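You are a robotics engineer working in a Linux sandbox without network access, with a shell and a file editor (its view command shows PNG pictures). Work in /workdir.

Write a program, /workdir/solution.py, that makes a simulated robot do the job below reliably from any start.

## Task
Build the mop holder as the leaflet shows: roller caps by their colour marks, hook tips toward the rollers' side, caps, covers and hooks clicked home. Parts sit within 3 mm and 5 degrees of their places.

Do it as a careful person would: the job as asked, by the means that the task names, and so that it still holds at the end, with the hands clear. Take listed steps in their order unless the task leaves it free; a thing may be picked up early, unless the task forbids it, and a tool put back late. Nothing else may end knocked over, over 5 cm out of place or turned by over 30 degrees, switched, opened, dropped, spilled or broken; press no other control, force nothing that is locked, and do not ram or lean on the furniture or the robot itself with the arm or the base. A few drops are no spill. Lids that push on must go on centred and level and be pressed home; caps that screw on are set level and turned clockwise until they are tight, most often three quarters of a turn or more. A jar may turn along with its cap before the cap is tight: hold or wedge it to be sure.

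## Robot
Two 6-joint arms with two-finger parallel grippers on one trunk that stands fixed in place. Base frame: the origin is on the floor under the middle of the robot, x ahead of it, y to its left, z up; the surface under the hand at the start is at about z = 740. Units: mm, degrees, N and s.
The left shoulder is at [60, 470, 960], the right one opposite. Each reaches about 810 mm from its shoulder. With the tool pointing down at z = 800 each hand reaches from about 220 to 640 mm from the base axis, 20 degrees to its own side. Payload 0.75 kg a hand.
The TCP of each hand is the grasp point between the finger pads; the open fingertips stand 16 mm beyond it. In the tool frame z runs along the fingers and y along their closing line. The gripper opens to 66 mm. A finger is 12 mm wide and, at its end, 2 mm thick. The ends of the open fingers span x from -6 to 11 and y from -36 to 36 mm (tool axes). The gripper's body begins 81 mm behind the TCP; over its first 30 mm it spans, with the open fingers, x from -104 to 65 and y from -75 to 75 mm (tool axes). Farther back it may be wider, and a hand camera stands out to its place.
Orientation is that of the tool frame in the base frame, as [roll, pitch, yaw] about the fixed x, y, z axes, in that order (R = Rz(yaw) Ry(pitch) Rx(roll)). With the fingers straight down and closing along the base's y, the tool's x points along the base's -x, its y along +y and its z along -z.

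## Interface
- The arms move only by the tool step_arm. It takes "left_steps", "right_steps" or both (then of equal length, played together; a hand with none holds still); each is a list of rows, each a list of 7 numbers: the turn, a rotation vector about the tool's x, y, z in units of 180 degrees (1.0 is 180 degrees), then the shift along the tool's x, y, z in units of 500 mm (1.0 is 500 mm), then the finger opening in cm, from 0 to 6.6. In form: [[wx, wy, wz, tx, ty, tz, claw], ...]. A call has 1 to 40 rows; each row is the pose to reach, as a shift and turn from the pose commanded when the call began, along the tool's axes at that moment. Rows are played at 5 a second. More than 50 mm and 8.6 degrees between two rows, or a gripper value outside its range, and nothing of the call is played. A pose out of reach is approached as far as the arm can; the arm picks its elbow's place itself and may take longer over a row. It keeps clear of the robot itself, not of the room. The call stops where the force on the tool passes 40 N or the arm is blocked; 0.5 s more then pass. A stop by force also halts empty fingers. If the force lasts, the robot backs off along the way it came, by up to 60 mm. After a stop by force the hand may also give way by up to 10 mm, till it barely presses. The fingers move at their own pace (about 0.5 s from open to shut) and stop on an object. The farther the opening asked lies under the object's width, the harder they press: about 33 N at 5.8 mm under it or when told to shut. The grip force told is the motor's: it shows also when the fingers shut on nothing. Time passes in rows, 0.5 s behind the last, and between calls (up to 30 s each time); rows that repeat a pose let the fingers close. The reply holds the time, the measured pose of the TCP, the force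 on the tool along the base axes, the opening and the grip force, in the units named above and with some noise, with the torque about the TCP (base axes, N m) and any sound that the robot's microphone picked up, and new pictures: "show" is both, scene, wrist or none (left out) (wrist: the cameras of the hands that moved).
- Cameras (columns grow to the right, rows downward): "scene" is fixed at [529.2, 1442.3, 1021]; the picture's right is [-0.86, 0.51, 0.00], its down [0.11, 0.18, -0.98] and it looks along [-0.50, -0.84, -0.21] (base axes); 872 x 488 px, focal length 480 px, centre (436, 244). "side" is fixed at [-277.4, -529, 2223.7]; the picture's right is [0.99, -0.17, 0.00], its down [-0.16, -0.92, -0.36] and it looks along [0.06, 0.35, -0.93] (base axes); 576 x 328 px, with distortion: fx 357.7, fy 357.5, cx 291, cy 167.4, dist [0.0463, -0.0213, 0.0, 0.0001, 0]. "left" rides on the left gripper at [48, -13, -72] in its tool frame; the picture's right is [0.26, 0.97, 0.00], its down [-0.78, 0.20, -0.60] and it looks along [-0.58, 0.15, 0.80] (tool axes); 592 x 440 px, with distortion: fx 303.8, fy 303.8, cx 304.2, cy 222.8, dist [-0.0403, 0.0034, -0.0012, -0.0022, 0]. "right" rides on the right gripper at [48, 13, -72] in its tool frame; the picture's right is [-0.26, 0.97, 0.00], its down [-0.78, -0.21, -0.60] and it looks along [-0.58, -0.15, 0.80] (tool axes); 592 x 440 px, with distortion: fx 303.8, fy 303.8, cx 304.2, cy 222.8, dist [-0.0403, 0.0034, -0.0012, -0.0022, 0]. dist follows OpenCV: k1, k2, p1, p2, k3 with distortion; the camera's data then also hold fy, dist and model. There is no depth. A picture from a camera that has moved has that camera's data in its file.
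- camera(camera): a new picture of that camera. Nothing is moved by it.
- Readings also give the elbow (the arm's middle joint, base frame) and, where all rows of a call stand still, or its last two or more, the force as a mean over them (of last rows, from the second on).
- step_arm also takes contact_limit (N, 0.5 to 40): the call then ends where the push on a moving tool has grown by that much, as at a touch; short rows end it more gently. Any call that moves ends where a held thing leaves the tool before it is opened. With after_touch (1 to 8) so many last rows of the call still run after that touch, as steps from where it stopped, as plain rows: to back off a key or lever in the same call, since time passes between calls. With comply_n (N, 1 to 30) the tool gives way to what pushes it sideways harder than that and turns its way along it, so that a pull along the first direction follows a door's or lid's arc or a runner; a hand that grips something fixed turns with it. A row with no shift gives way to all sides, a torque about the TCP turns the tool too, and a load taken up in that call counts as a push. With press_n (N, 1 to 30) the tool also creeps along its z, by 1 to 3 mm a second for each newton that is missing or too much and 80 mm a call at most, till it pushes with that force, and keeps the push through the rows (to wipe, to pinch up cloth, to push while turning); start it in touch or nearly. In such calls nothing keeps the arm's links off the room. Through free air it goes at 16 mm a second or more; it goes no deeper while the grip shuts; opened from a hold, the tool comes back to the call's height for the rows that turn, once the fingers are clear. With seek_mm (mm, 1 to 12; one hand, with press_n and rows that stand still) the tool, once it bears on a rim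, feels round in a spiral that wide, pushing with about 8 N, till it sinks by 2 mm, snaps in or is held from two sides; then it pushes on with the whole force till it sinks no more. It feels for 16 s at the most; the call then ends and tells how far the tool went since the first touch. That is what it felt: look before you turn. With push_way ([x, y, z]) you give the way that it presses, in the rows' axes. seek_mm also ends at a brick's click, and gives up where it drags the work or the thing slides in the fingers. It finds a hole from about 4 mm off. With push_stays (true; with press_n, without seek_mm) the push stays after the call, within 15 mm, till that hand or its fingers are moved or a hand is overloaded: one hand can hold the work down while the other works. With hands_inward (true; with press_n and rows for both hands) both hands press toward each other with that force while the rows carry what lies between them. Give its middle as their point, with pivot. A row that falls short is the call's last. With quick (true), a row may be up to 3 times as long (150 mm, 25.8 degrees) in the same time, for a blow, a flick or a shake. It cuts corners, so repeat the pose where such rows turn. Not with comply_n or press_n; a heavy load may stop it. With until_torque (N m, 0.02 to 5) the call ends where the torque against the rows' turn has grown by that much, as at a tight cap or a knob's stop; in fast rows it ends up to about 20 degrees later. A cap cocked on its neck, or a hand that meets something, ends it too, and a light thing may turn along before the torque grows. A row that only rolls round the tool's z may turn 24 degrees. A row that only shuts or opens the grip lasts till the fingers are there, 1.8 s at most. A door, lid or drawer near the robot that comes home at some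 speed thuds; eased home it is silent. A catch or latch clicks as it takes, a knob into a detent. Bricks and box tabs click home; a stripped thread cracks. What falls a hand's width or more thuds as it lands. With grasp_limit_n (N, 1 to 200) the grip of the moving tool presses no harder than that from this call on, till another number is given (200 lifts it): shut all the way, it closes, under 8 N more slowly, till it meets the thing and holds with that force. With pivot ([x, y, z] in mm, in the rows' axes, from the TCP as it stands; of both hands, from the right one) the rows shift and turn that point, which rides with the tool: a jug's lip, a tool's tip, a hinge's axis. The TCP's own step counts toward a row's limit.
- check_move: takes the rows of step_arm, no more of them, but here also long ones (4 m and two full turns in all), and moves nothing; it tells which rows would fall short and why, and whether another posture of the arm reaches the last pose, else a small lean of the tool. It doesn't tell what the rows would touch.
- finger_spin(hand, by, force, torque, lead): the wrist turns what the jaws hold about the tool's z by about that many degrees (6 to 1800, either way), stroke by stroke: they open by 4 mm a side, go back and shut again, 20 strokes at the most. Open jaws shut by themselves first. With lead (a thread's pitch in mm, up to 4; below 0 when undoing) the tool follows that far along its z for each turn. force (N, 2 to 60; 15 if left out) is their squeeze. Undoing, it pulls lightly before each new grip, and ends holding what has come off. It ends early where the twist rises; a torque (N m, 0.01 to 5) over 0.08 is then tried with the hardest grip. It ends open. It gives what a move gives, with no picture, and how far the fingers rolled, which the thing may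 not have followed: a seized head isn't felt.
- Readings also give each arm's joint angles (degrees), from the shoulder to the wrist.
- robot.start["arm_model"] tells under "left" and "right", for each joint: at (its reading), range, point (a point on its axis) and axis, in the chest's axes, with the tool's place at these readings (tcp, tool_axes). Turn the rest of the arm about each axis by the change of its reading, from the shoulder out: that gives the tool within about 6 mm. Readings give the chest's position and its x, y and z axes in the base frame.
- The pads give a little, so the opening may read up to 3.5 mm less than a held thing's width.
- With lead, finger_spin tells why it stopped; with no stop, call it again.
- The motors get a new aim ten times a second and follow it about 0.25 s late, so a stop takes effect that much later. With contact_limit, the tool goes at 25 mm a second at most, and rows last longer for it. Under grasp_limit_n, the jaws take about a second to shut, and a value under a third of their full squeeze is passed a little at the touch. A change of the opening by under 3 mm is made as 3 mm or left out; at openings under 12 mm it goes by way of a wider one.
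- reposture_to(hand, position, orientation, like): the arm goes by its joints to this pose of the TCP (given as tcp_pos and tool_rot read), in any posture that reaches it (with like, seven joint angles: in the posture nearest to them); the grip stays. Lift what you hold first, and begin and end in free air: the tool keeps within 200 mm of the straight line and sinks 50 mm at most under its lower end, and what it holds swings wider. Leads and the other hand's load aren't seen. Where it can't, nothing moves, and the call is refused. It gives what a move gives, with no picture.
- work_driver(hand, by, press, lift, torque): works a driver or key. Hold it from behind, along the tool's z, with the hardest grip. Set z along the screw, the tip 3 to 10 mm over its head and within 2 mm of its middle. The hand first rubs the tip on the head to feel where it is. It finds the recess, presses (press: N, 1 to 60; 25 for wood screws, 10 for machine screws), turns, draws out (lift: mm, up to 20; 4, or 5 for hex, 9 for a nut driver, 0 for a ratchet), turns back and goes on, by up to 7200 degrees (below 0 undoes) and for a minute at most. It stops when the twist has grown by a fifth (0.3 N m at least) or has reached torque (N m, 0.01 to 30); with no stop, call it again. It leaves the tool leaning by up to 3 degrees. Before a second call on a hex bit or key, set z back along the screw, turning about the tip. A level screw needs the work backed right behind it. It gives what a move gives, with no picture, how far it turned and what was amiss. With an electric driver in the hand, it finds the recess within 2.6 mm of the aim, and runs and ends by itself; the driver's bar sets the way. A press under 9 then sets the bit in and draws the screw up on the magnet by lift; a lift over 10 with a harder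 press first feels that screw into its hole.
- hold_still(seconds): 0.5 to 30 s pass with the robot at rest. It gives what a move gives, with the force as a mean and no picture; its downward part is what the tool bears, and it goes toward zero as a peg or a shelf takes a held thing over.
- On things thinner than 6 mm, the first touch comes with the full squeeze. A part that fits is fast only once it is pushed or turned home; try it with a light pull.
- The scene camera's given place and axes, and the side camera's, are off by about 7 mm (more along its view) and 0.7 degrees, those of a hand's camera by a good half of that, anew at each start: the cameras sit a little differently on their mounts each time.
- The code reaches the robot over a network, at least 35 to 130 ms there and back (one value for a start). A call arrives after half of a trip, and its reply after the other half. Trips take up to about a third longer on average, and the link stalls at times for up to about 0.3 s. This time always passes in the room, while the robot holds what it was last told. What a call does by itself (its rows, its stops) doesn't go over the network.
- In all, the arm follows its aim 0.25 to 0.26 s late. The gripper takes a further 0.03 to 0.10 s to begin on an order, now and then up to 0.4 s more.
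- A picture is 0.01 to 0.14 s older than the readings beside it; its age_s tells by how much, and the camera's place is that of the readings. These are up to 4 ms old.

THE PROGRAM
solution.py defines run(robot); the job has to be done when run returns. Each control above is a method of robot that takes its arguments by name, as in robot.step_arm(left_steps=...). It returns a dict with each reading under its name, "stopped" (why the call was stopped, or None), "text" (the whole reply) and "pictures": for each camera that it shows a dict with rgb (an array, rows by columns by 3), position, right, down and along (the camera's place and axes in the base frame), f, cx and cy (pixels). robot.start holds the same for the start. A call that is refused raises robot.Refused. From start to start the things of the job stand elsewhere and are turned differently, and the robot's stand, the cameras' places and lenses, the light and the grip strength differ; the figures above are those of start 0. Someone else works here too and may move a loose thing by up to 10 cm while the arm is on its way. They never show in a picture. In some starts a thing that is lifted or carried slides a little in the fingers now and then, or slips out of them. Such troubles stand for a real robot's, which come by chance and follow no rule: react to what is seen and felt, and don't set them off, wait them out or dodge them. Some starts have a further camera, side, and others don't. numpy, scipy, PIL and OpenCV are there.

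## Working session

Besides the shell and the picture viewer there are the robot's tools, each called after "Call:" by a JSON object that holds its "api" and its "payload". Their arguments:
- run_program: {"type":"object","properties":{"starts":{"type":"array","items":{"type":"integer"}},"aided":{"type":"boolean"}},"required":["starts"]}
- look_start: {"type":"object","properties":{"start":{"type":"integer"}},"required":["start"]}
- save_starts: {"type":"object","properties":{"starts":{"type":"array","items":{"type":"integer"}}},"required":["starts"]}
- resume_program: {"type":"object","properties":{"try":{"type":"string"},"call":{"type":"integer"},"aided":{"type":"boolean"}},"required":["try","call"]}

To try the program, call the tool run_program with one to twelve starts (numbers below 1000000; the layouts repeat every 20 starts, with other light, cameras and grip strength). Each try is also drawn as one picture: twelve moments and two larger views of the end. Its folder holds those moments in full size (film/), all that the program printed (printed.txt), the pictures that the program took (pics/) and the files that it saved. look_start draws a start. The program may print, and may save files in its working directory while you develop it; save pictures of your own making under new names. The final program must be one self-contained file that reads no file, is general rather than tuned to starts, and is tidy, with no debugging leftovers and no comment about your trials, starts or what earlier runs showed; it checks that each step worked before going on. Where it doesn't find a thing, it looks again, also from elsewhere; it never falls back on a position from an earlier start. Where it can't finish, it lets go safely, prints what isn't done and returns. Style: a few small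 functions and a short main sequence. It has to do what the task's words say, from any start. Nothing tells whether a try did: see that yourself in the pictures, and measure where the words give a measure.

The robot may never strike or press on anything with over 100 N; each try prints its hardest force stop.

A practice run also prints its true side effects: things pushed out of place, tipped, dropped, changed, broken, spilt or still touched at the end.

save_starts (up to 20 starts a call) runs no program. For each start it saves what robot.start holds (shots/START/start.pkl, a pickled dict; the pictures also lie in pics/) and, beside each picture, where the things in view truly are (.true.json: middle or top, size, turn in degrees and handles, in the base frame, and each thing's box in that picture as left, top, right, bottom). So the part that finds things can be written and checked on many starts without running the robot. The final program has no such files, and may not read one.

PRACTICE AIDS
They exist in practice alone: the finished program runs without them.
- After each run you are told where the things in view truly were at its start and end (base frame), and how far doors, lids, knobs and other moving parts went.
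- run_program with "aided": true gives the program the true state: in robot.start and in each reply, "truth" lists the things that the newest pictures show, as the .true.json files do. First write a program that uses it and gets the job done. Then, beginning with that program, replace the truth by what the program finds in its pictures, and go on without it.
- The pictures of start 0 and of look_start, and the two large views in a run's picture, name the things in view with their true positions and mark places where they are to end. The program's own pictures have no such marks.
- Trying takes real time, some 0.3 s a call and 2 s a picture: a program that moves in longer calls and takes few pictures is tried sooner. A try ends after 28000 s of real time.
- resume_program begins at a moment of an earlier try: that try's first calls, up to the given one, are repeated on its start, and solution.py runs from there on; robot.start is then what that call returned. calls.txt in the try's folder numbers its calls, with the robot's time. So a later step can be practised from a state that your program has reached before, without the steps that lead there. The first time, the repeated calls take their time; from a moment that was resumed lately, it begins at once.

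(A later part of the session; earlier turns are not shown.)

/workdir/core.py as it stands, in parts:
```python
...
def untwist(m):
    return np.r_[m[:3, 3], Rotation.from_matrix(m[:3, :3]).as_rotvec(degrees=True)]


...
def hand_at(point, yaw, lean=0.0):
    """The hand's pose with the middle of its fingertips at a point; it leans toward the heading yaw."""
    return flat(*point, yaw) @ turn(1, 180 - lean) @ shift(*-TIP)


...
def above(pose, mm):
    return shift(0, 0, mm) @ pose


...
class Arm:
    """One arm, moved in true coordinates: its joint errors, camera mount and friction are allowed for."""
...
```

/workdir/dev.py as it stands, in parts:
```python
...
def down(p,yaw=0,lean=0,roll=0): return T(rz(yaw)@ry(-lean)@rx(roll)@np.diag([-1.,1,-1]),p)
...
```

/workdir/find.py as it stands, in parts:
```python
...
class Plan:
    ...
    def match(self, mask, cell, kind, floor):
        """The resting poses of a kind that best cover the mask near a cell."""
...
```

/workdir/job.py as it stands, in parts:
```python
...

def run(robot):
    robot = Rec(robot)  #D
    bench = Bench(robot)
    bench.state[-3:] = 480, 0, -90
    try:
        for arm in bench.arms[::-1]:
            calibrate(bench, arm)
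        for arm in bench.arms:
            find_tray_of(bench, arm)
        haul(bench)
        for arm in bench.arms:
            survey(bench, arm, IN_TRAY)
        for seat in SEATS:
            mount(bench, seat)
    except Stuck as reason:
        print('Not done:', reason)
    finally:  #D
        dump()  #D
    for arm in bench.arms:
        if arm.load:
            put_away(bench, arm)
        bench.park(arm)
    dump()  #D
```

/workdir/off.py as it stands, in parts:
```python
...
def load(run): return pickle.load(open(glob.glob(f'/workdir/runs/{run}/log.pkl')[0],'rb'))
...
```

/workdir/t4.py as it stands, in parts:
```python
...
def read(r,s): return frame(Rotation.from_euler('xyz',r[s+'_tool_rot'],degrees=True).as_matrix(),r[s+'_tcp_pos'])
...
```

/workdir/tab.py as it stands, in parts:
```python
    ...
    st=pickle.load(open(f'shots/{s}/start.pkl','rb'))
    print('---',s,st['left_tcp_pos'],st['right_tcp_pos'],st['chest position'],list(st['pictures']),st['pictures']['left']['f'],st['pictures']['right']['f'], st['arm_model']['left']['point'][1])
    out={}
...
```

View /workdir/v/a.png

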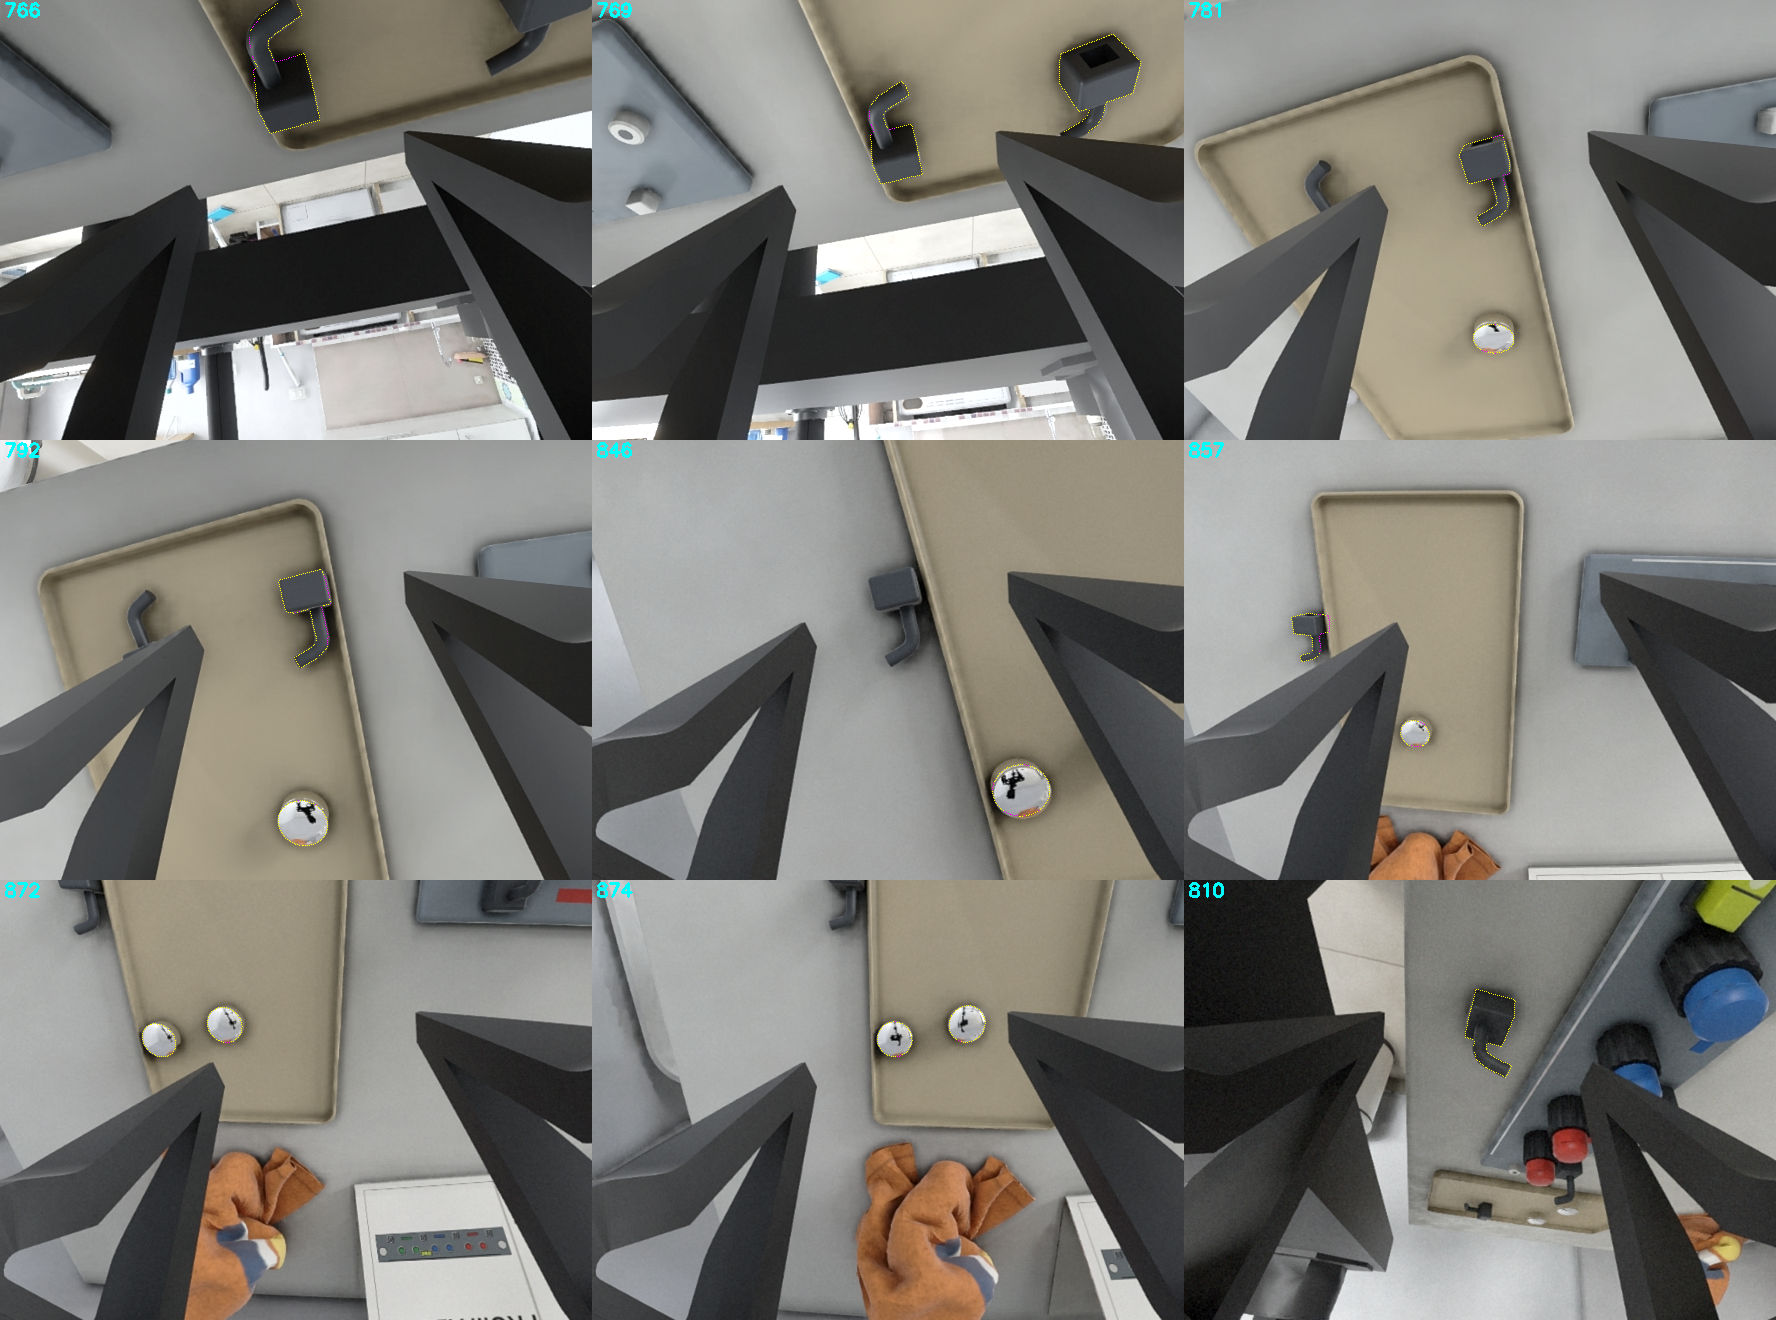

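```bash
cd /workdir && python3 - <<'E'
from off import *
L=load('027_start106')[0]
for i in list(range(741,747))+list(range(882,888)):
    n,kw,r=L[i]
    print(i+1,n,r['left_tcp_pos'],r['left_tool_rot'],r['left_force'],r['left_joint angles'],r['stopped'])
    t=r['text']
    print('    ',t[:260].replace('\n',' | '))
print(L[886][2]['text'])
E
python3 redo.py 027_start110 846 876
```

```text
742 step_arm [243.3, 11.0, 791.9] [177.4, 5.6, 84.0] [-2.0, 4.9, 0.5] [68.1, 37.0, 0.0, 88.3, 0.4, 48.6, -28.1] None
     clock: 1002.1 | left_tcp_pos: [243.3, 11.0, 791.9] | left_tool_rot: [177.4, 5.6, 84.0] | left_force: [-2.0, 4.9, 0.5] | left_wrist_torque: [0.14, 0.01, -0.01] | left_gripper_width: 28.9 | left_finger_force: 0.1 | left_joint angles: [68.1, 37.0, 0.0, 88.3, 0.4, 48.6, -28.1] | 
743 step_arm [244.6, 10.1, 792.2] [177.0, 5.7, 83.7] [-1.4, 2.5, 1.6] [68.1, 37.0, 0.0, 88.3, 0.0, 48.3, -28.1] None
     clock: 1002.9 | left_tcp_pos: [244.6, 10.1, 792.2] | left_tool_rot: [177.0, 5.7, 83.7] | left_force: [-1.4, 2.5, 1.6] | left_wrist_torque: [0.17, 0.09, 0.0] | left_gripper_width: 28.9 | left_finger_force: 0.0 | left_joint angles: [68.1, 37.0, 0.0, 88.3, 0.0, 48.3, -28.1] | le
744 step_arm [243.6, 8.9, 765.2] [177.5, 5.4, 83.7] [-1.8, 5.0, 1.9] [68.2, 40.5, 0.0, 87.7, 0.4, 45.9, -28.3] None
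     clock: 1004.7 | left_tcp_pos: [243.6, 8.9, 765.2] | left_tool_rot: [177.5, 5.4, 83.7] | left_force: [-1.8, 5.0, 1.9] | left_wrist_torque: [0.18, 0.06, 0.01] | left_gripper_width: 28.9 | left_finger_force: 0.0 | left_joint angles: [68.2, 40.5, 0.0, 87.7, 0.4, 45.9, -28.3] | le
745 step_arm [244.7, 5.9, 764.8] [177.1, 6.0, 83.7] [-0.9, 1.7, 1.1] [68.2, 40.6, 0.0, 87.6, 0.4, 45.1, -28.3] None
     clock: 1005.5 | left_tcp_pos: [244.7, 5.9, 764.8] | left_tool_rot: [177.1, 6.0, 83.7] | left_force: [-0.9, 1.7, 1.1] | left_wrist_torque: [0.16, 0.04, -0.01] | left_gripper_width: 28.9 | left_finger_force: 0.0 | left_joint angles: [68.2, 40.6, 0.0, 87.6, 0.4, 45.1, -28.3] | l
746 step_arm [244.7, 5.8, 764.8] [177.1, 6.1, 83.7] [-0.4, 1.1, 1.7] [68.2, 40.6, 0.0, 87.6, 0.4, 45.1, -28.3] None
     clock: 1006.3 | left_tcp_pos: [244.7, 5.8, 764.8] | left_tool_rot: [177.1, 6.1, 83.7] | left_force: [-0.4, 1.1, 1.7] | left_wrist_torque: [0.16, 0.06, -0.01] | left_gripper_width: 28.9 | left_finger_force: 0.0 | left_joint angles: [68.2, 40.6, 0.0, 87.6, 0.4, 45.1, -28.3] | l
747 step_arm [244.6, 5.7, 764.7] [177.1, 6.1, 83.7] [-0.5, 1.2, 1.9] [68.2, 40.6, 0.0, 87.6, 0.4, 45.1, -28.3] None
     clock: 1007.1 | left_tcp_pos: [244.6, 5.7, 764.7] | left_tool_rot: [177.1, 6.1, 83.7] | left_force: [-0.5, 1.2, 1.9] | left_wrist_torque: [0.14, 0.06, -0.02] | left_gripper_width: 28.9 | left_finger_force: 0.1 | left_joint angles: [68.2, 40.6, 0.0, 87.6, 0.4, 45.1, -28.3] | l
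883 step_arm [245.9, 3.2, 803.9] [178.0, 4.8, 70.6] [0.6, -0.5, 0.1] [67.6, 37.7, 0.0, 84.1, 2.1, 53.3, -43.0] None
     clock: 1231.8 | left_tcp_pos: [245.9, 3.2, 803.9] | left_tool_rot: [178.0, 4.8, 70.6] | left_force: [0.6, -0.5, 0.1] | left_wrist_torque: [-0.16, -0.12, -0.06] | left_gripper_width: 28.9 | left_finger_force: 0.1 | left_joint angles: [67.6, 37.7, 0.0, 84.1, 2.1, 53.3, -43.0]
884 step_arm [245.8, 3.4, 803.8] [178.0, 4.8, 70.6] [0.4, -2.0, 0.8] [67.6, 37.7, 0.0, 84.2, 2.1, 53.3, -43.0] None
     clock: 1232.5 | left_tcp_pos: [245.8, 3.4, 803.8] | left_tool_rot: [178.0, 4.8, 70.6] | left_force: [0.4, -2.0, 0.8] | left_wrist_torque: [-0.09, -0.09, -0.02] | left_gripper_width: 28.9 | left_finger_force: 0.0 | left_joint angles: [67.6, 37.7, 0.0, 84.2, 2.1, 53.3, -43.0]
885 step_arm [250.9, -10.2, 794.8] [176.2, 7.2, 70.4] [2.0, 2.9, 15.2] [67.5, 39.4, 0.0, 83.1, 2.6, 49.6, -43.4] None
     clock: 1234.8 | left_tcp_pos: [250.9, -10.2, 794.8] | left_tool_rot: [176.2, 7.2, 70.4] | left_force: [2.0, 2.9, 15.2] | left_wrist_torque: [-0.05, -0.14, 0.03] | left_gripper_width: 29.4 | left_finger_force: 2.3 | left_joint angles: [67.5, 39.4, 0.0, 83.1, 2.6, 49.6, -43.4
886 step_arm [253.1, -9.6, 793.7] [176.0, 7.4, 70.3] [5.9, -4.1, 13.7] [67.3, 39.4, 0.0, 83.4, 2.6, 49.1, -43.8] None
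     clock: 1235.5 | left_tcp_pos: [253.1, -9.6, 793.7] | left_tool_rot: [176.0, 7.4, 70.3] | left_force: [5.9, -4.1, 13.7] | left_wrist_torque: [-0.1, -0.23, 0.07] | left_gripper_width: 29.6 | left_finger_force: 1.9 | left_joint angles: [67.3, 39.4, 0.0, 83.4, 2.6, 49.1, -43.8]
887 step_arm [254.2, -8.4, 793.2] [176.2, 7.5, 70.5] [6.0, -3.9, 14.3] [67.1, 39.4, 0.0, 83.5, 2.9, 49.0, -43.9] None
     clock: 1236.3 | left_tcp_pos: [254.2, -8.4, 793.2] | left_tool_rot: [176.2, 7.5, 70.5] | left_force: [6.0, -3.9, 14.3] | left_wrist_torque: [-0.04, -0.27, 0.01] | left_gripper_width: 29.6 | left_finger_force: 2.5 | left_joint angles: [67.1, 39.4, 0.0, 83.5, 2.9, 49.0, -43.9
888 step_arm [254.4, -8.5, 792.8] [176.1, 7.6, 70.8] [9.4, -5.7, 16.8] [67.1, 39.4, 0.0, 83.7, 2.9, 48.8, -43.6] None
     clock: 1237.2 | left_tcp_pos: [254.4, -8.5, 792.8] | left_tool_rot: [176.1, 7.6, 70.8] | left_force: [9.4, -5.7, 16.8] | left_wrist_torque: [-0.04, -0.25, 0.04] | left_gripper_width: 29.9 | left_finger_force: 3.3 | left_joint angles: [67.1, 39.4, 0.0, 83.7, 2.9, 48.8, -43.6
clock: 1236.3
left_tcp_pos: [254.2, -8.4, 793.2]
left_tool_rot: [176.2, 7.5, 70.5]
left_force: [6.0, -3.9, 14.3]
left_wrist_torque: [-0.04, -0.27, 0.01]
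left_gripper_width: 29.6
left_finger_force: 2.5
left_joint angles: [67.1, 39.4, 0.0, 83.5, 2.9, 49.0, -43.9]
left_elbow: [151.8, 252.1, 1153.9]
right_tcp_pos: [341.1, -391.6, 932.5]
right_tool_rot: [179.1, 2.2, -177.4]
right_force: [0.4, 0.2, 0.4]
right_wrist_torque: [0.0, 0.0, 0.02]
right_gripper_width: 66.0
right_finger_force: 0.0
right_joint angles: [15.3, -8.4, 0.0, 124.8, 0.5, 61.3, 12.4]
right_elbow: [75.0, -466.0, 1265.0]
left joints allow a turn about the tool's z of: [130.0, -220.0]
chest position: [0.1, 0.1, 959.9]
chest axes: [[1.0, 0.0, 0.0], [0.0, 1.0, 0.0], [0.0, 0.0, 1.0]]
846 co(576,-434)80/90 st(464,-468)0/0 st(484,-464)0/0 ho_(464,-469)62/98? ro(471,-466)37/78? 3
876 co(564,-376)88/90 co(578,-433)90/87 st(466,-469)0/0 st(484,-464)0/0 ho_(465,-469)60/94? ho(477,-467)42/66? 8
```

View /workdir/v/a.png

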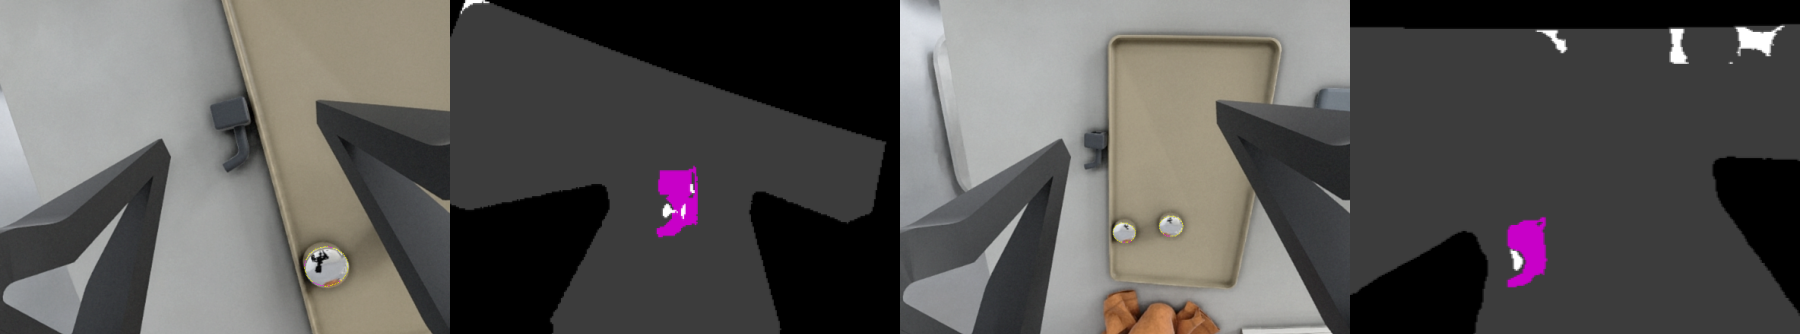

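```bash
cd /workdir && cp solution.py bak/solution_027.py && cp core.py bak/core_027.py && cp job.py bak/job_027.py && cp find.py bak/find_027.py && python3 - <<'E'
src=open('/workdir/solution.py').read()
head=src[:src.index('def run(robot):')]
head+='''
def run(robot):
    import re
    arm = Arm(robot, 'left')
    first = True
    for y in (0, 300):
        for lean in (0, 20, -15):
            out = []
            for yaw in range(-180, 180, 45):
                poses = [hand_at((x, y, 744), yaw, lean) for x in range(340, 190, -5)]
                poses = [above(poses[0], 100)] + poses
                rows = [[*(s[3:] / 180), *(s[:3] / 500), 2.9] for s in [untwist(inv(arm.command) @ p) for p in poses]]
                try:
                    t = robot.check_move(left_steps=rows)['text']
                except Exception as e:
                    t = 'EXC ' + str(e)
                with open('log.txt', 'a') as f:
                    f.write('y %d lean %d yaw %d: %s\\n' % (y, lean, yaw, t.replace('\\n', ' | ')))
'''
open('/workdir/solution.py','w').write(head)
E
```

```text
(no output)
```

Call:
{"api": "run_program", "payload": {"starts": [106]}}

```text
start 106: the program ran to its end; ended at 6 s after 49 calls; force stops 0; side effects: none; picture: runs/028_start106/film.png
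truly, at the start (base frame, mm): mop holder plate middle [441.0, 31.0, 763.0], turned 91.0 degrees; rubber roller middle [307.0, 440.0, 756.0], turned 84.0 degrees; rubber roller middle [302.0, 390.0, 756.0], turned 84.0 degrees; rubber roller middle [297.0, 340.0, 756.0], turned 84.0 degrees; rubber roller middle [366.0, 434.0, 756.0], turned 84.0 degrees; rubber roller middle [362.0, 384.0, 756.0], turned 84.0 degrees; rubber roller middle [357.0, 335.0, 756.0], turned 84.0 degrees; spirit level middle [482.0, -291.0, 751.0], turned 18.0 degrees; red roller cap middle [463.0, 428.0, 752.0], turned -18.0 degrees; red roller cap middle [410.0, 422.0, 752.0], turned -91.0 degrees; blue roller cap middle [496.0, 321.0, 752.0], turned 84.0 degrees; blue roller cap middle [436.0, 327.0, 752.0], turned 84.0 degrees; green roller cap middle [543.0, 372.0, 752.0], turned -76.0 degrees; green roller cap middle [441.0, 377.0, 752.0], turned 84.0 degrees; cloth hook middle [311.0, -261.0, 755.0], turned 178.0 degrees; cloth hook middle [304.0, -342.0, 755.0], turned 167.0 degrees
truly, at the end (base frame, mm): mop holder plate middle [441.0, 31.0, 763.0], turned 91.0 degrees; rubber roller middle [307.0, 440.0, 756.0], turned 84.0 degrees; rubber roller middle [302.0, 390.0, 756.0], turned 84.0 degrees; rubber roller middle [297.0, 340.0, 756.0], turned 84.0 degrees; rubber roller middle [366.0, 434.0, 756.0], turned 84.0 degrees; rubber roller middle [362.0, 384.0, 756.0], turned 84.0 degrees; rubber roller middle [357.0, 335.0, 756.0], turned 84.0 degrees; spirit level middle [482.0, -291.0, 751.0], turned 18.0 degrees; red roller cap middle [463.0, 428.0, 752.0], turned -18.0 degrees; red roller cap middle [410.0, 422.0, 752.0], turned -91.0 degrees; blue roller cap middle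 [496.0, 321.0, 752.0], turned 84.0 degrees; blue roller cap middle [436.0, 327.0, 752.0], turned 84.0 degrees; green roller cap middle [543.0, 372.0, 752.0], turned -76.0 degrees; green roller cap middle [441.0, 377.0, 752.0], turned 84.0 degrees; cloth hook middle [311.0, -261.0, 755.0], turned 178.0 degrees; cloth hook middle [304.0, -342.0, 755.0], turned 167.0 degrees
```

```bash
cd /workdir && head -3 runs/028_start106/log.txt | cut -c1-1500; echo; cut -c1-230 runs/028_start106/log.txt
```

```text
y 0 lean 0 yaw -180: left hand would fall short: row 1, 2, 29, 30, 31 (row 1: the arm would meet the other arm; short by 47.0 mm and 24.0 degrees; no clear posture reaches the last pose from here; it does with the tool turned by [0.0, 15.0, 0.0] degrees about the base axes)
y 0 lean 0 yaw -135: left hand would fall short: row 1, 2, 22, 23, 24, 25, 26, 27, 28, 29, 30, 31 (row 1: the arm would meet the other arm; short by 49.0 mm and 19.0 degrees; no clear posture reaches the last pose from here)
y 0 lean 0 yaw -90: left hand would fall short: row 1, 2, 20, 21, 22, 23, 24, 25, 26, 27, 28, 29, 30, 31 (row 1: the arm would meet the other arm; short by 46.0 mm and 12.0 degrees; no clear posture reaches the last pose from here)

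y 0 lean 0 yaw -180: left hand would fall short: row 1, 2, 29, 30, 31 (row 1: the arm would meet the other arm; short by 47.0 mm and 24.0 degrees; no clear posture reaches the last pose from here; it does with the tool turned by [
y 0 lean 0 yaw -135: left hand would fall short: row 1, 2, 22, 23, 24, 25, 26, 27, 28, 29, 30, 31 (row 1: the arm would meet the other arm; short by 49.0 mm and 19.0 degrees; no clear posture reaches the last pose from here)
y 0 lean 0 yaw -90: left hand would fall short: row 1, 2, 20, 21, 22, 23, 24, 25, 26, 27, 28, 29, 30, 31 (row 1: the arm would meet the other arm; short by 46.0 mm and 12.0 degrees; no clear posture reaches the last pose from here
y 0 lean 0 yaw -45: left hand would fall short: row 1, 2, 23, 24, 25, 26, 27, 28, 29, 30, 31 (row 1: the arm would meet the other arm; short by 40.0 mm and 5.0 degrees; no clear posture reaches the last pose from here)
y 0 lean 0 yaw 0: left hand would fall short: row 1, 2, 25, 26, 27, 28, 29, 30, 31 (row 1: the arm would meet the other arm; short by 34.0 mm and 0.0 degrees; no clear posture reaches the last pose from here; it does with the tool
y 0 lean 0 yaw 45: left hand would fall short: row 1, 2, 23, 24, 25, 26, 27, 28, 29, 30, 31 (row 1: the arm would meet the other arm; short by 32.0 mm and 4.0 degrees; no clear posture reaches the last pose from here)
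y 0 lean 0 yaw 90: left hand would fall short: row 1, 2, 20, 21, 22, 23, 24, 25, 26, 27, 28, 29, 30, 31 (row 1: the arm would meet the other arm; short by 35.0 mm and 9.0 degrees; no clear posture reaches the last pose from here)
y 0 lean 0 yaw 135: left hand would fall short: row 1, 2, 3, 4, 5, 6, 7, 8, 9, 10, 11, 12, 13, 14, 15, 16, 17, 18, 19, 20, 21, 22, 23, 24, 25, 26, 27, 28, 29, 30, 31 (row 1: joint 6 at its end (1 is at the shoulder); short by 42.0
y 0 lean 20 yaw -180: every row is in reach
y 0 lean 20 yaw -135: left hand would fall short: row 26, 27, 28, 29, 30, 31 (row 26: the arm would meet the robot's body; short by 4.0 mm and 0.0 degrees; no clear posture reaches the last pose from here)
y 0 lean 20 yaw -90: left hand would fall short: row 20, 21, 22, 23, 24, 25, 26, 27, 28, 29, 30, 31 (row 20: the arm would meet the robot's body; short by 3.0 mm and 0.0 degrees; no clear posture reaches the last pose from here)
y 0 lean 20 yaw -45: left hand would fall short: row 19, 20, 21, 22, 23, 24, 25, 26, 27, 28, 29, 30, 31 (row 19: the arm would meet the robot's body; short by 8.0 mm and 0.0 degrees; no clear posture reaches the last pose from her
y 0 lean 20 yaw 0: left hand would fall short: row 1, 2, 17, 18, 19, 20, 21, 22, 23, 24, 25, 26, 27, 28, 29, 30, 31 (row 1: the arm would meet the other arm; short by 63.0 mm and 4.0 degrees; no clear posture reaches the last pose
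y 0 lean 20 yaw 45: left hand would fall short: row 1, 2, 3, 4, 5, 6, 7, 8, 9, 10, 11, 12, 13, 14, 15, 16, 17, 18, 19, 20, 21, 22, 23, 24, 25, 26, 27, 28, 29, 30, 31 (row 1: the arm would meet the other arm; short by 102.0 mm and 
y 0 lean 20 yaw 90: left hand would fall short: row 1, 2, 3, 4, 5, 6, 7, 8, 9, 10, 11, 12, 13, 14, 15, 16, 17, 18, 19, 20, 21, 22, 23, 24, 25, 26, 27, 28, 29, 30, 31 (row 1: the arm would meet the other arm; short by 129.0 mm and 
y 0 lean 20 yaw 135: left hand would fall short: row 1, 2, 3, 4, 5, 6, 7, 8, 9, 10, 11, 12, 13, 14, 15, 16, 17, 18, 19, 20, 21, 22, 23, 24, 25, 26, 27, 28, 29, 30, 31 (row 1: the arm would meet the other arm; short by 87.0 mm and 
y 0 lean -15 yaw -180: left hand would fall short: row 1, 2, 3, 4, 5, 6, 7, 8, 9, 10, 11, 12, 13, 14, 15, 16, 17, 18, 19, 20, 21, 22, 23, 24, 25, 26, 27, 28, 29, 30, 31 (row 1: joint 6 at its end (1 is at the shoulder); short by 1
y 0 lean -15 yaw -135: left hand would fall short: row 1, 2, 3, 4, 5, 6, 7, 8, 9, 10, 11, 12, 13, 14, 15, 16, 17, 18, 19, 20, 21, 22, 23, 24, 25, 26, 27, 28, 29, 30, 31 (row 1: the arm would meet the other arm; short by 121.0 mm a
y 0 lean -15 yaw -90: left hand would fall short: row 1, 2, 3, 4, 5, 6, 7, 8, 9, 10, 11, 12, 13, 14, 15, 16, 17, 18, 19, 20, 21, 22, 23, 24, 25, 26, 27, 28, 29, 30, 31 (row 1: the arm would meet the other arm; short by 94.0 mm and
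y 0 lean -15 yaw -45: left hand would fall short: row 1, 2, 3, 4, 5, 6, 7, 8, 9, 10, 11, 12, 13, 14, 15, 16, 17, 18, 19, 20, 21, 22, 23, 24, 25, 26, 27, 28, 29, 30, 31 (row 1: the arm would meet the other arm; short by 64.0 mm and
y 0 lean -15 yaw 0: every row is in reach
y 0 lean -15 yaw 45: left hand would fall short: row 26, 27, 28, 29, 30, 31 (row 26: the arm would meet the robot's body; short by 4.0 mm and 0.0 degrees; no clear posture reaches the last pose from here)
y 0 lean -15 yaw 90: left hand would fall short: row 20, 21, 22, 23, 24, 25, 26, 27, 28, 29, 30, 31 (row 20: the arm would meet the robot's body; short by 4.0 mm and 0.0 degrees; no clear posture reaches the last pose from here)
y 0 lean -15 yaw 135: left hand would fall short: row 1, 2, 3, 4, 5, 6, 7, 8, 9, 10, 11, 12, 13, 14, 15, 16, 17, 18, 19, 20, 21, 22, 23, 24, 25, 26, 27, 28, 29, 30, 31 (row 1: joint 6 at its end (1 is at the shoulder); short by 43
y 300 lean 0 yaw -180: left hand would fall short: row 29, 30, 31 (row 29: the arm would meet the robot's body; short by 4.0 mm and 0.0 degrees; no clear posture reaches the last pose from here; it does with the tool turned by [0.
y 300 lean 0 yaw -135: left hand would fall short: row 22, 23, 24, 25, 26, 27, 28, 29, 30, 31 (row 22: the arm would meet the robot's body; short by 6.0 mm and 0.0 degrees; no clear posture reaches the last pose from here)
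y 300 lean 0 yaw -90: left hand would fall short: row 21, 22, 23, 24, 25, 26, 27, 28, 29, 30, 31 (row 21: the arm would meet the robot's body; short by 8.0 mm and 0.0 degrees; no clear posture reaches the last pose from here)
y 300 lean 0 yaw -45: left hand would fall short: row 23, 24, 25, 26, 27, 28, 29, 30, 31 (row 23: the arm would meet the robot's body; short by 4.0 mm and 0.0 degrees; no clear posture reaches the last pose from here)
y 300 lean 0 yaw 0: left hand would fall short: row 25, 26, 27, 28, 29, 30, 31 (row 25: the arm would meet the robot's body; short by 7.0 mm and 0.0 degrees; no clear posture reaches the last pose from here; it does with the tool 
y 300 lean 0 yaw 45: left hand would fall short: row 23, 24, 25, 26, 27, 28, 29, 30, 31 (row 23: the arm would meet the robot's body; short by 4.0 mm and 0.0 degrees; no clear posture reaches the last pose from here)
y 300 lean 0 yaw 90: left hand would fall short: row 20, 21, 22, 23, 24, 25, 26, 27, 28, 29, 30, 31 (row 20: the arm would meet the robot's body; short by 3.0 mm and 0.0 degrees; no clear posture reaches the last pose from here)
y 300 lean 0 yaw 135: left hand would fall short: row 22, 23, 24, 25, 26, 27, 28, 29, 30, 31 (row 22: the arm would meet the robot's body; short by 3.0 mm and 1.0 degrees; no clear posture reaches the last pose from here)
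y 300 lean 20 yaw -180: every row is in reach
y 300 lean 20 yaw -135: left hand would fall short: row 26, 27, 28, 29, 30, 31 (row 26: the arm would meet the robot's body; short by 4.0 mm and 0.0 degrees; no clear posture reaches the last pose from here)
y 300 lean 20 yaw -90: left hand would fall short: row 20, 21, 22, 23, 24, 25, 26, 27, 28, 29, 30, 31 (row 20: the arm would meet the robot's body; short by 4.0 mm and 0.0 degrees; no clear posture reaches the last pose from here)
y 300 lean 20 yaw -45: left hand would fall short: row 19, 20, 21, 22, 23, 24, 25, 26, 27, 28, 29, 30, 31 (row 19: the arm would meet the robot's body; short by 7.0 mm and 0.0 degrees; no clear posture reaches the last pose from h
y 300 lean 20 yaw 0: left hand would fall short: row 17, 18, 19, 20, 21, 22, 23, 24, 25, 26, 27, 28, 29, 30, 31 (row 17: the arm would meet the robot's body; short by 4.0 mm and 0.0 degrees; no clear posture reaches the last pose 
y 300 lean 20 yaw 45: left hand would fall short: row 19, 20, 21, 22, 23, 24, 25, 26, 27, 28, 29, 30, 31 (row 19: the arm would meet the robot's body; short by 7.0 mm and 0.0 degrees; no clear posture reaches the last pose from he
y 300 lean 20 yaw 90: left hand would fall short: row 20, 21, 22, 23, 24, 25, 26, 27, 28, 29, 30, 31 (row 20: the arm would meet the robot's body; short by 4.0 mm and 0.0 degrees; no clear posture reaches the last pose from here)
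y 300 lean 20 yaw 135: left hand would fall short: row 19, 20, 21, 22, 23, 24, 25, 26, 27, 28, 29, 30, 31 (row 19: joint 6 at its end (1 is at the shoulder); short by 7.0 mm and 1.0 degrees; no clear posture reaches the last pose 
y 300 lean -15 yaw -180: left hand would fall short: row 1, 2, 3, 4, 5, 6, 7, 8, 9, 10, 11, 12, 13, 14, 15, 16, 17, 18, 19, 20, 21, 22, 23, 24, 25, 26, 27, 28, 29, 30, 31 (row 1: joint 6 at its end (1 is at the shoulder); short by
y 300 lean -15 yaw -135: left hand would fall short: row 13, 14, 15, 16, 17, 18, 19, 20, 21, 22, 23, 24, 25, 26, 27, 28, 29, 30, 31 (row 13: the arm would meet the robot's body; short by 5.0 mm and 0.0 degrees; no clear posture re
y 300 lean -15 yaw -90: left hand would fall short: row 20, 21, 22, 23, 24, 25, 26, 27, 28, 29, 30, 31 (row 20: the arm would meet the robot's body; short by 4.0 mm and 0.0 degrees; no clear posture reaches the last pose from here
y 300 lean -15 yaw -45: left hand would fall short: row 26, 27, 28, 29, 30, 31 (row 26: the arm would meet the robot's body; short by 4.0 mm and 0.0 degrees; no clear posture reaches the last pose from here)
y 300 lean -15 yaw 0: every row is in reach
y 300 lean -15 yaw 45: left hand would fall short: row 26, 27, 28, 29, 30, 31 (row 26: the arm would meet the robot's body; short by 4.0 mm and 0.0 degrees; no clear posture reaches the last pose from here)
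y 300 lean -15 yaw 90: left hand would fall short: row 20, 21, 22, 23, 24, 25, 26, 27, 28, 29, 30, 31 (row 20: the arm would meet the robot's body; short by 4.0 mm and 0.0 degrees; no clear posture reaches the last pose from here)
y 300 lean -15 yaw 135: left hand would fall short: row 13, 14, 15, 16, 17, 18, 19, 20, 21, 22, 23, 24, 25, 26, 27, 28, 29, 30, 31 (row 13: the arm would meet the robot's body; short by 5.0 mm and 0.0 degrees; no clear posture rea
```

```bash
cd /workdir && for r in 104 109 110 112 113; do echo "== $r"; grep -v "lower\|push\| plate \|sees" runs/027_start$r/log.txt | grep -B2 -A3 "SLID\|BLOCKED\|PRESS HOME\|STOPPED" | cut -c1-130; done | head -150
```

```text
== 104
 249 roller [-25.  12.] left cost 8.2 from [434.9 378.9 741.9] to [408.5 -37.3 752. ] FINAL lean 25.0 25.0 yaw 60.0 -57.4
 257    pick [ 0.3  0.7 -0.8] width 26.5 moved [0.2 0.3 2.1]
 260    in hand 75 0.82 0.96 0.97 0.25 [-0.6  0.2  3.4 -0.  -0.1  0. ] SLID
 274       wiggle 0.5 [-0.1 -0.2 24.6]
 289    RESULT roller ok
 289 roller [25. 12.] left cost 5.1 from [382.8 275.3 743.4] to [405.2  13.9 752. ] FINAL lean 15.0 15.0 yaw 30.0 -57.4
--
 513 blue [-25.  12.] left cost 4.5 from [622.4 328.3 744. ] to [405.8 -36.5 776.2] FINAL lean 25.0 25.0 yaw -0.0 -57.5
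 520    pick [-0.6  0.4 -0.2] width 21.1 moved [-1.7 -2.6 -1.1]
 523    in hand 46 0.52 0.94 0.88 0.16 [-2.   0.1  2.6  0.   0.1 -0. ] SLID
 536    heard snap
 541    RESULT blue ok
 541 blue [25. 12.] left cost 2.7 from [519.8 287.2 743.5] to [403.   14.5 776.2] FINAL lean 15.0 15.0 yaw -15.0 -27.6
--
 881 hook [172.5 -28. ] left cost 6.5 from [430. 330. 744.] to [440.3 163.3 752. ] FINAL lean 10.0 10.0 yaw 60.0 -88.1
 888    pick [-0.5  0.1 -0. ] width 21.4 moved [-1.4  2.4 -0.4]
 891    in hand 120 0.78 0.94 0.21 0.18 [-0.8  0.1  0.7  0.2  0.4 -0.1] SLID
 906    heard snap
 911    RESULT hook ok
 911 cover [-205.   12.] right cost 0.3 from [ 558.9 -332.4  743.7] to [ 412.8 -215.1  752. ] FINAL lean 4.9 5.0 yaw 15.0 31.9
== 109
 156    pick [ 0.1 -0.4  0.9] width 26.8 moved [ 0.9  0.1 -1.3]
 159    in hand 53 0.80 0.86 0.86 0.21 [-0.5 -0.1  0.8 -0.  -0.   0. ] 
 161    in hand 61 0.77 0.92 0.78 0.24 [-1.   0.5  1.8  0.   0.1 -0. ] SLID
 189    RESULT roller ok
 189 roller [-90.  12.] left cost 1.8 from [395.7 275.7 743.6] to [396.1  34.  752. ] FINAL lean 5.0 5.0 yaw -30.0 -43.9
 195    pick [-0.4  0.7  0.3] width 26.3 moved [ 0.2  0.  -0.9]
--
 283 roller [90. 12.] left cost 21.3 from [332.5 343.4 743.7] to [301.   0. 740.]  lean -0.1 0.0 yaw -15.0 -60.0
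 289    pick [ 0.8 -0.1 -0.7] width 26.2 moved [ 1.6 -1.7 -0.8]
 292    in hand 58 0.69 0.89 0.92 0.52 [-2.1  0.4  4.2  0.   0.1 -0. ] SLID
 301    down -2.6
 305 roller [90. 12.] right cost 0.3 from [300.2   1.3 740. ] to [ 401.8 -145.8  752. ] FINAL lean 4.9 5.0 yaw 60.0 46.0
 313    pick [-0.  -0.8  0.5] width 26.2 moved [ 2.5 -5.4  0.3]
--
 342 roller [140.  12.] left cost 22.3 from [333.1 293.9 743.6] to [301.   0. 740.]  lean 0.0 0.0 yaw -60.0 -60.0
 351    pick [-0.4  0.2 -0. ] width 26.8 moved [ 1.4 -2.1 -0.5]
 354    in hand 59 0.72 0.94 0.87 0.47 [-1.1  0.3  2.1  0.   0.  -0. ] SLID
 362    down -1.0
 366 roller [140.  12.] right cost 0.4 from [300.9  -0.  740.2] to [ 402.1 -203.4  752. ] FINAL lean 4.9 5.0 yaw 60.0 30.4
 375    pick [0.8 0.3 0.4] width 26.8 moved [ 2.4 -5.2  0.1]
--
 407 red [-140.   12.] left cost 0.2 from [468.8 345.4 743.5] to [399.6  76.3 776.2] FINAL lean 5.0 5.0 yaw -15.0 -45.0
 416    pick [0.4 0.4 0.2] width 20.6 moved [ 4.1 -0.5 -1. ]
 419    in hand 42 0.64 1.00 1.00 0.78 [-0.6  0.   2.9 -0.  -0.   0. ] SLID
 421    in hand 42 1.00 1.00 0.65 0.50 [-0.1  0.   0.3 -0.  -0.   0. ] 
 440    heard snap
 445    RESULT red ok
 445 red [-90.  12.] left cost 0.7 from [530.1 345.6 743.3] to [397.6  34.4 776.2] FINAL lean 10.0 10.0 yaw -15.0 -44.6
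 451    pick [-0.5  0.   0.9] width 20.6 moved [ 2.4  0.2 -0.6]
 454    in hand 42 0.62 1.00 1.00 1.00 [-1.7  0.   2.9  0.   0.  -0. ] SLID
 469    heard snap
 474    RESULT red ok
 474 blue [-25.  12.] left cost 3.3 from [573.4 263.6 743.9] to [398.5 -29.8 776.2] FINAL lean 20.0 20.0 yaw -15.0 -59.6
 481    pick [-0.   0.1 -0.6] width 20.8 moved [ 3.4 -1.4 -0.8]
 484    in hand 43 0.60 1.00 1.00 1.00 [ 0.2 -0.1  2.8 -0.   0.   0. ] SLID
 501    heard snap
 506    RESULT blue ok
 506 blue [25. 12.] left cost 31.7 from [501.8 193.2 739.6] to [301.   0. 740.]  lean 0.0 0.0 yaw -30.0 -60.0
--
 557 green [90. 12.] left cost 20.5 from [532.9 293.9 742.8] to [301.   0. 740.]  lean 5.0 5.0 yaw -15.0 -60.0
 565    pick [-0.7  0.2  1. ] width 20.6 moved [ 0.1 -1.  -0.5]
 568    in hand 42 0.60 1.00 1.00 0.93 [-2.4  0.   3.   0.  -0.   0. ] SLID
 576    down -1.5
 580 green [90. 12.] right cost 0.3 from [301.7  -0.3 738.3] to [ 397.1 -147.5  776.2] FINAL lean 5.0 5.0 yaw 60.0 45.2
 587    pick [-0.6  0.2  0.4] width 21.0 moved [0.1 1.  0.4]
--
 611 green [140.  12.] left cost 20.8 from [470.3 294.7 743.5] to [301.   0. 740.]  lean 5.0 5.0 yaw -15.0 -60.0
 619    pick [-0.6 -0.3  0.9] width 20.6 moved [ 2.9 -2.8 -1.3]
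 622    in hand 40 0.60 1.00 1.00 0.62 [-1.9  0.1  2.8  0.  -0.   0. ] SLID
 630    down -1.8
 634 green [140.  12.] right cost 0.4 from [301.6  -0.8 738.3] to [ 396.7 -198.   776.2] FINAL lean 5.0 5.0 yaw 60.0 30.3
 642    pick [-0.7  0.2 -0.1] width 21.0 moved [0.1 0.9 0.5]
--
 698    pick [ 0.  -0.4  0.5] width 21.4 moved [ 0.6 -1.8 -0.4]
 701    in hand 88 0.86 0.72 0.34 0.32 [ 0.4 -0.4 -0.1 -0.2  0.   0.1] 
 740    PRESS HOME left 0.8 lean 0.0
 743    heard snap
 748    RESULT hook ok
 748 hook [-57.5 -28. ] right cost 41.1 from [ 453.3 -460.5  754.8] to [301.    0.  744.4]  lean -30.0 34.0 yaw 139.7 120.0
--
 965    pick [-0.1 -0.6 -0.4] width 26.8 moved [-0.8 -0.5  0.3]
 968    in hand 71 0.85 0.87 0.60 0.28 [-1.1  0.   0.3  0.  -0.  -0. ] 
1010    PRESS HOME left -0.9 lean 0.0
1013    heard snap
1018    RESULT cover ok
1018 cover [205.  12.] right cost 2.3 from [ 520.7 -533.   740.2] to [ 400.5 -265.1  752. ] FINAL lean -10.0 -10.0 yaw -90.0 30.0
1026    pick [-0.  -0.2 -0.7] width 26.8 moved [ 5.6  0.8 -0.4]
1029    in hand 85 0.93 0.96 0.93 0.58 [-0.4 -0.1  1.3  0.1 -0.1  0. ] 
1067    PRESS HOME right -0.5 lean 0.0
1069    heard snap
1074    RESULT cover ok
== 110
  93       wiggle 1 [1.  2.7 4.7]
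  94       wiggle 1.2 [0.6 2.8 4.8]
  94    BLOCKED
  97    in hand 50 1.00 1.00 0.53 0.49 [ 0.   0.  -0.1 -0.  -0.  -0. ] 
 114    RESULT level ok
 114 roller [-140.   12.] left cost 22.2 from [466.9 342.8 743.6] to [365.   0. 740.]  lean 10.1 10.0 yaw -15.0 -60.0
--
 497 blue [-25.  12.] left cost 7.1 from [629.  285.8 743.8] to [431.9 -36.2 776.2] FINAL lean 30.0 30.0 yaw -45.0 -59.7
 508    pick [-0.3 -0.3  0. ] width 20.9 moved [ 0.8  0.1 -1.5]
 511    in hand 39 0.57 1.00 0.09 0.12 [-1.5  0.3  2.4  0.   0.2 -0. ] SLID
 525    heard snap
 530    RESULT blue ok
 530 blue [25. 12.] left cost 4.0 from [570.  296.2 743.7] to [431.4  14.4 776.2] FINAL lean 20.0 20.0 yaw -15.0 -44.8
 539    pick [-0.9 -0.2 -0.4] width 20.7 moved [-0.3  0.  -1.1]
 542    in hand 38 0.71 1.00 1.00 0.09 [-1.3  0.3  2.3  0.   0.1 -0. ] SLID
 561    heard snap
 566    RESULT blue ok
 566 green [90. 12.] left cost 0.6 from [527.4 336.2 741.7] to [431.   79.5 776.2] FINAL lean 10.1 10.0 yaw -15.0 -44.5
== 112
 496 green [140.  12.] left cost 11.5 from [389.6 390.5 743.6] to [ 343.7 -109.   776.2] FINAL lean 30.0 30.0 yaw 105.0 -60.7
 504    pick [ 0.6 -0.   0.7] width 21.0 moved [ 2.1 -0.  -0.4]
 507    in hand 54 0.59 1.00 1.00 0.11 [-0.4  0.3  2.8  0.   0.1 -0. ] SLID
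 517       wiggle 0.5 [-0.9  1.6  0.2]
 523    heard snap
 528    RESULT green ok
--
 548 hook [-172.5  -28. ] left cost 5.7 from [243.1  -1.3 740.4] to [302.1 207.4 752. ] FINAL lean 10.1 10.0 yaw -90.3 -90.2
 558    pick [ 1.2 -0.6  0.2] width 21.4 moved [0.4 1.9 0.3]
 561    in hand 123 0.76 0.95 0.22 0.35 [ 0.  -0.1  0.9 -0.2  0.3  0.1] SLID
 577    heard snap
 582    RESULT hook ok
 582 hook [-57.5 -28. ] right cost 44.1 from [ 362.6 -322.2  756.3] to [245.    0.  744.4]  lean -30.0 34.0 yaw -11.4 120.0
--
 648    RESULT hook ok
 648 hook [ 57.5 -28. ] right cost 56.1 from [ 281.9 -254.1  754.8] to [ 432.  -334.   748.4]  lean -22.0 42.0 yaw -3.1 90.0
 659 STOPPED right stopped in row 1 (right hand): the held thing left the tool; the commanded pose is now the measured one [ 289.5
 662    pick [-2.7 -0.2 -5.4] width 24.8 moved [ 0.8 -0.9  0.8]
 666 hook [ 57.5 -28. ] right cost 65.1 from [ 286.7 -256.3  755.2] to [ 433.  -334.   747.1]  lean 41.9 -30.0 yaw -179.9 150.0
 674    pick [-0.6  0.4 -0.3] width 24.5 moved [0.4 1.2 0.6]
== 113
 378    pick [-0.4  0.4 -1.7] width 20.7 moved [-2.  -0.7 -0.2]
 381    in hand 51 1.00 1.00 0.67 0.16 [-1.5  0.2 -0.3 -0.   0.  -0. ] 
 422    PRESS HOME left 0.9 lean 0.0
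 425    heard snap
 430    RESULT red ok
 430 red [-90.  12.] left cost 2.3 from [454.4 385.6 743.8] to [392.   74.  776.2] FINAL lean 0.0 0.0 yaw -75.0 -58.8
--
 532 blue [25. 12.] right cost 0.9 from [306.   -0.2 738.3] to [394.8 -39.  776.2] FINAL lean 10.0 10.0 yaw 60.0 60.9
 544    pick [0.8 1.1 0.6] width 21.0 moved [ 0.5 -2.4  0.3]
 547    in hand 47 0.68 1.00 1.00 0.67 [-0.8 -0.1  2.5  0.   0.  -0. ] SLID
 563    heard snap
 568    RESULT blue ok
 568 green [90. 12.] left cost 22.4 from [537.2 336.9 744. ] to [307.   0. 740.]  lean 5.0 5.0 yaw -15.0 -60.0
--
 658 green [140.  12.] right cost 0.4 from [306.6  -0.9 737.8] to [ 396.4 -154.2  776.2] FINAL lean 5.0 5.0 yaw 60.0 45.9
 666    pick [ 0.   0.5 -0.6] width 20.7 moved [-0.1 -1.6  0.6]
```

```bash
cd /workdir && cat > /tmp/jumps.py <<'E'
import sys,re,glob,numpy as np
for f in sorted(sum([glob.glob('/workdir/runs/%s*/log.txt'%a) for a in sys.argv[1:]],[])):
    out=[];started=False;down=[];mv=[]
    for l in open(f):
        if 'cost' in l: started=True
        m=re.match(r'\s*(\d+)\s+plate (\d+) ([\d.]+) \[(.*)\] \[(.*)\]',l)
        if m and started:
            d=np.array(m[5].split(),float)
            if np.hypot(*d[:2])>4 and float(m[3])>=.6: out.append('%s:%s/%s %s'%(m[1],m[2],m[3],d))
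        m=re.match(r'\s*(\d+)\s+down (\S+)',l)
        if m and abs(float(m[2]))>3.5: down.append(m[1]+':'+m[2])
    print(f.split('/')[3],out,'DOWN',down)
E
python3 /tmp/jumps.py 019 027; grep -h "not there" -B2 runs/027_start104/log.txt runs/027_start113/log.txt | cut -c1-200
```

```text
019_start0 [] DOWN []
019_start1 ['879:219/0.89 [2.2 5.1 0. ]'] DOWN ['646:12.6', '781:12.3', '849:13.4', '1206:11.6', '1230:12.8']
019_start11 [] DOWN ['598:12.2', '615:13.5']
019_start2 ['1099:57/0.86 [ 0.  -6.6 -0.1]', '1104:60/0.90 [ 0.7 -7.1  0.1]', '1152:347/0.77 [0.3 7.6 0.4]'] DOWN ['557:13.1', '618:13.6', '1083:13.1']
019_start3 ['267:289/0.94 [-1.1  9.2 -0.3]'] DOWN []
019_start7 [] DOWN ['558:15.2', '776:12.7']
027_start104 [] DOWN []
027_start105 ['163:221/0.97 [-4.8  9.8  0.6]', '294:256/0.96 [ 3.6 -7.5 -0.8]', '454:239/0.78 [-3.9  8.2  0.7]', '1082:181/0.74 [-2.   4.9  0.4]'] DOWN ['1040:15.7']
027_start106 [] DOWN ['731:4.3']
027_start108 [] DOWN ['892:12.4', '983:12.0']
027_start109 ['159:227/0.79 [-1.8  9.7  0.7]', '316:237/0.98 [ 0.3 -7.4 -0.6]', '419:273/0.76 [-1.3  7.4  0.5]', '539:290/0.90 [-2.8 -3.  -0.3]'] DOWN []
027_start110 [] DOWN []
027_start112 ['582:342/0.85 [-0.5  6.9 -0.2]'] DOWN ['544:8.1']
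027_start113 [] DOWN []
 718 hook [ 57.5 -28. ] left cost 154.9 from [330.3   5.7 749.7] to [430.  330.  757.1]  lean 10.0 10.0 yaw -0.6 -0.6
 722    sees ho(338,5)86/87 st(388,24)0/0?
 722    not there
 722 hook [ 57.5 -28. ] left cost 5.9 from [338.5   5.2 740.3] to [443.1  49.1 752. ] FINAL lean 15.0 15.0 yaw -89.5 -87.7
 724    sees ho(338,5)99/98
 724    not there
 724 hook [ 57.5 -28. ] left cost 10.5 from [339.    5.8 740.2] to [443.1  49.1 752. ] FINAL lean 25.1 25.0 yaw -0.4 -87.7
 726    sees ho_(336,5)68/84
 726    not there
 726 hook [ 57.5 -28. ] left cost 159.9 from [328.4   5.2 750.5] to [430.  330.  757.1]  lean -10.0 -10.0 yaw 179.8 179.8
 729    sees ho(338,4)72/93 st(296,9)0/0?
 729    not there
 729 hook [ 57.5 -28. ] left cost 38.6 from [338.1   4.6 739.4] to [443.1  49.1 752. ] FINAL lean 10.0 10.0 yaw 2.8 -87.7
 731    sees ho(338,5)91/87 st(388,24)0/0?
 731    not there
 731 hook [ 57.5 -28. ] left cost 19.4 from [338.6   5.2 740.1] to [443.1  49.1 752. ] FINAL lean 30.0 30.0 yaw -89.2 -87.7
 733    sees ho(338,6)99/97
 733    not there
 733 hook [ 57.5 -28. ] left cost 40.5 from [338.5   6.3 740.1] to [443.1  49.1 752. ] FINAL lean 25.1 25.0 yaw 0.4 -87.7
 735    sees ho_(335,6)72/84
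 735    not there
 735 hook [ 57.5 -28. ] left cost 66.0 from [327.3   4.5 750.2] to [430.  330.  748.4]  lean -22.0 42.0 yaw 12.8 -150.0
 738    sees ho(338,5)96/97 st(389,24)0/0?
 738    not there
--
 835 hook [172.5 -28. ] left cost 5.3 from [344.   0. 740.] to [440.3 163.3 752. ] FINAL lean 10.0 10.0 yaw -60.0 91.9
 839    sees ho_(333,18)90/98
 839    not there
--
 502 blue [25. 12.] left cost 8.1 from [508.6 224.5 739.5] to [394.8 -39.  776.2] FINAL lean 20.0 20.0 yaw -90.0 -59.1
 504    sees st(508,224)0/0?
 504    not there
```

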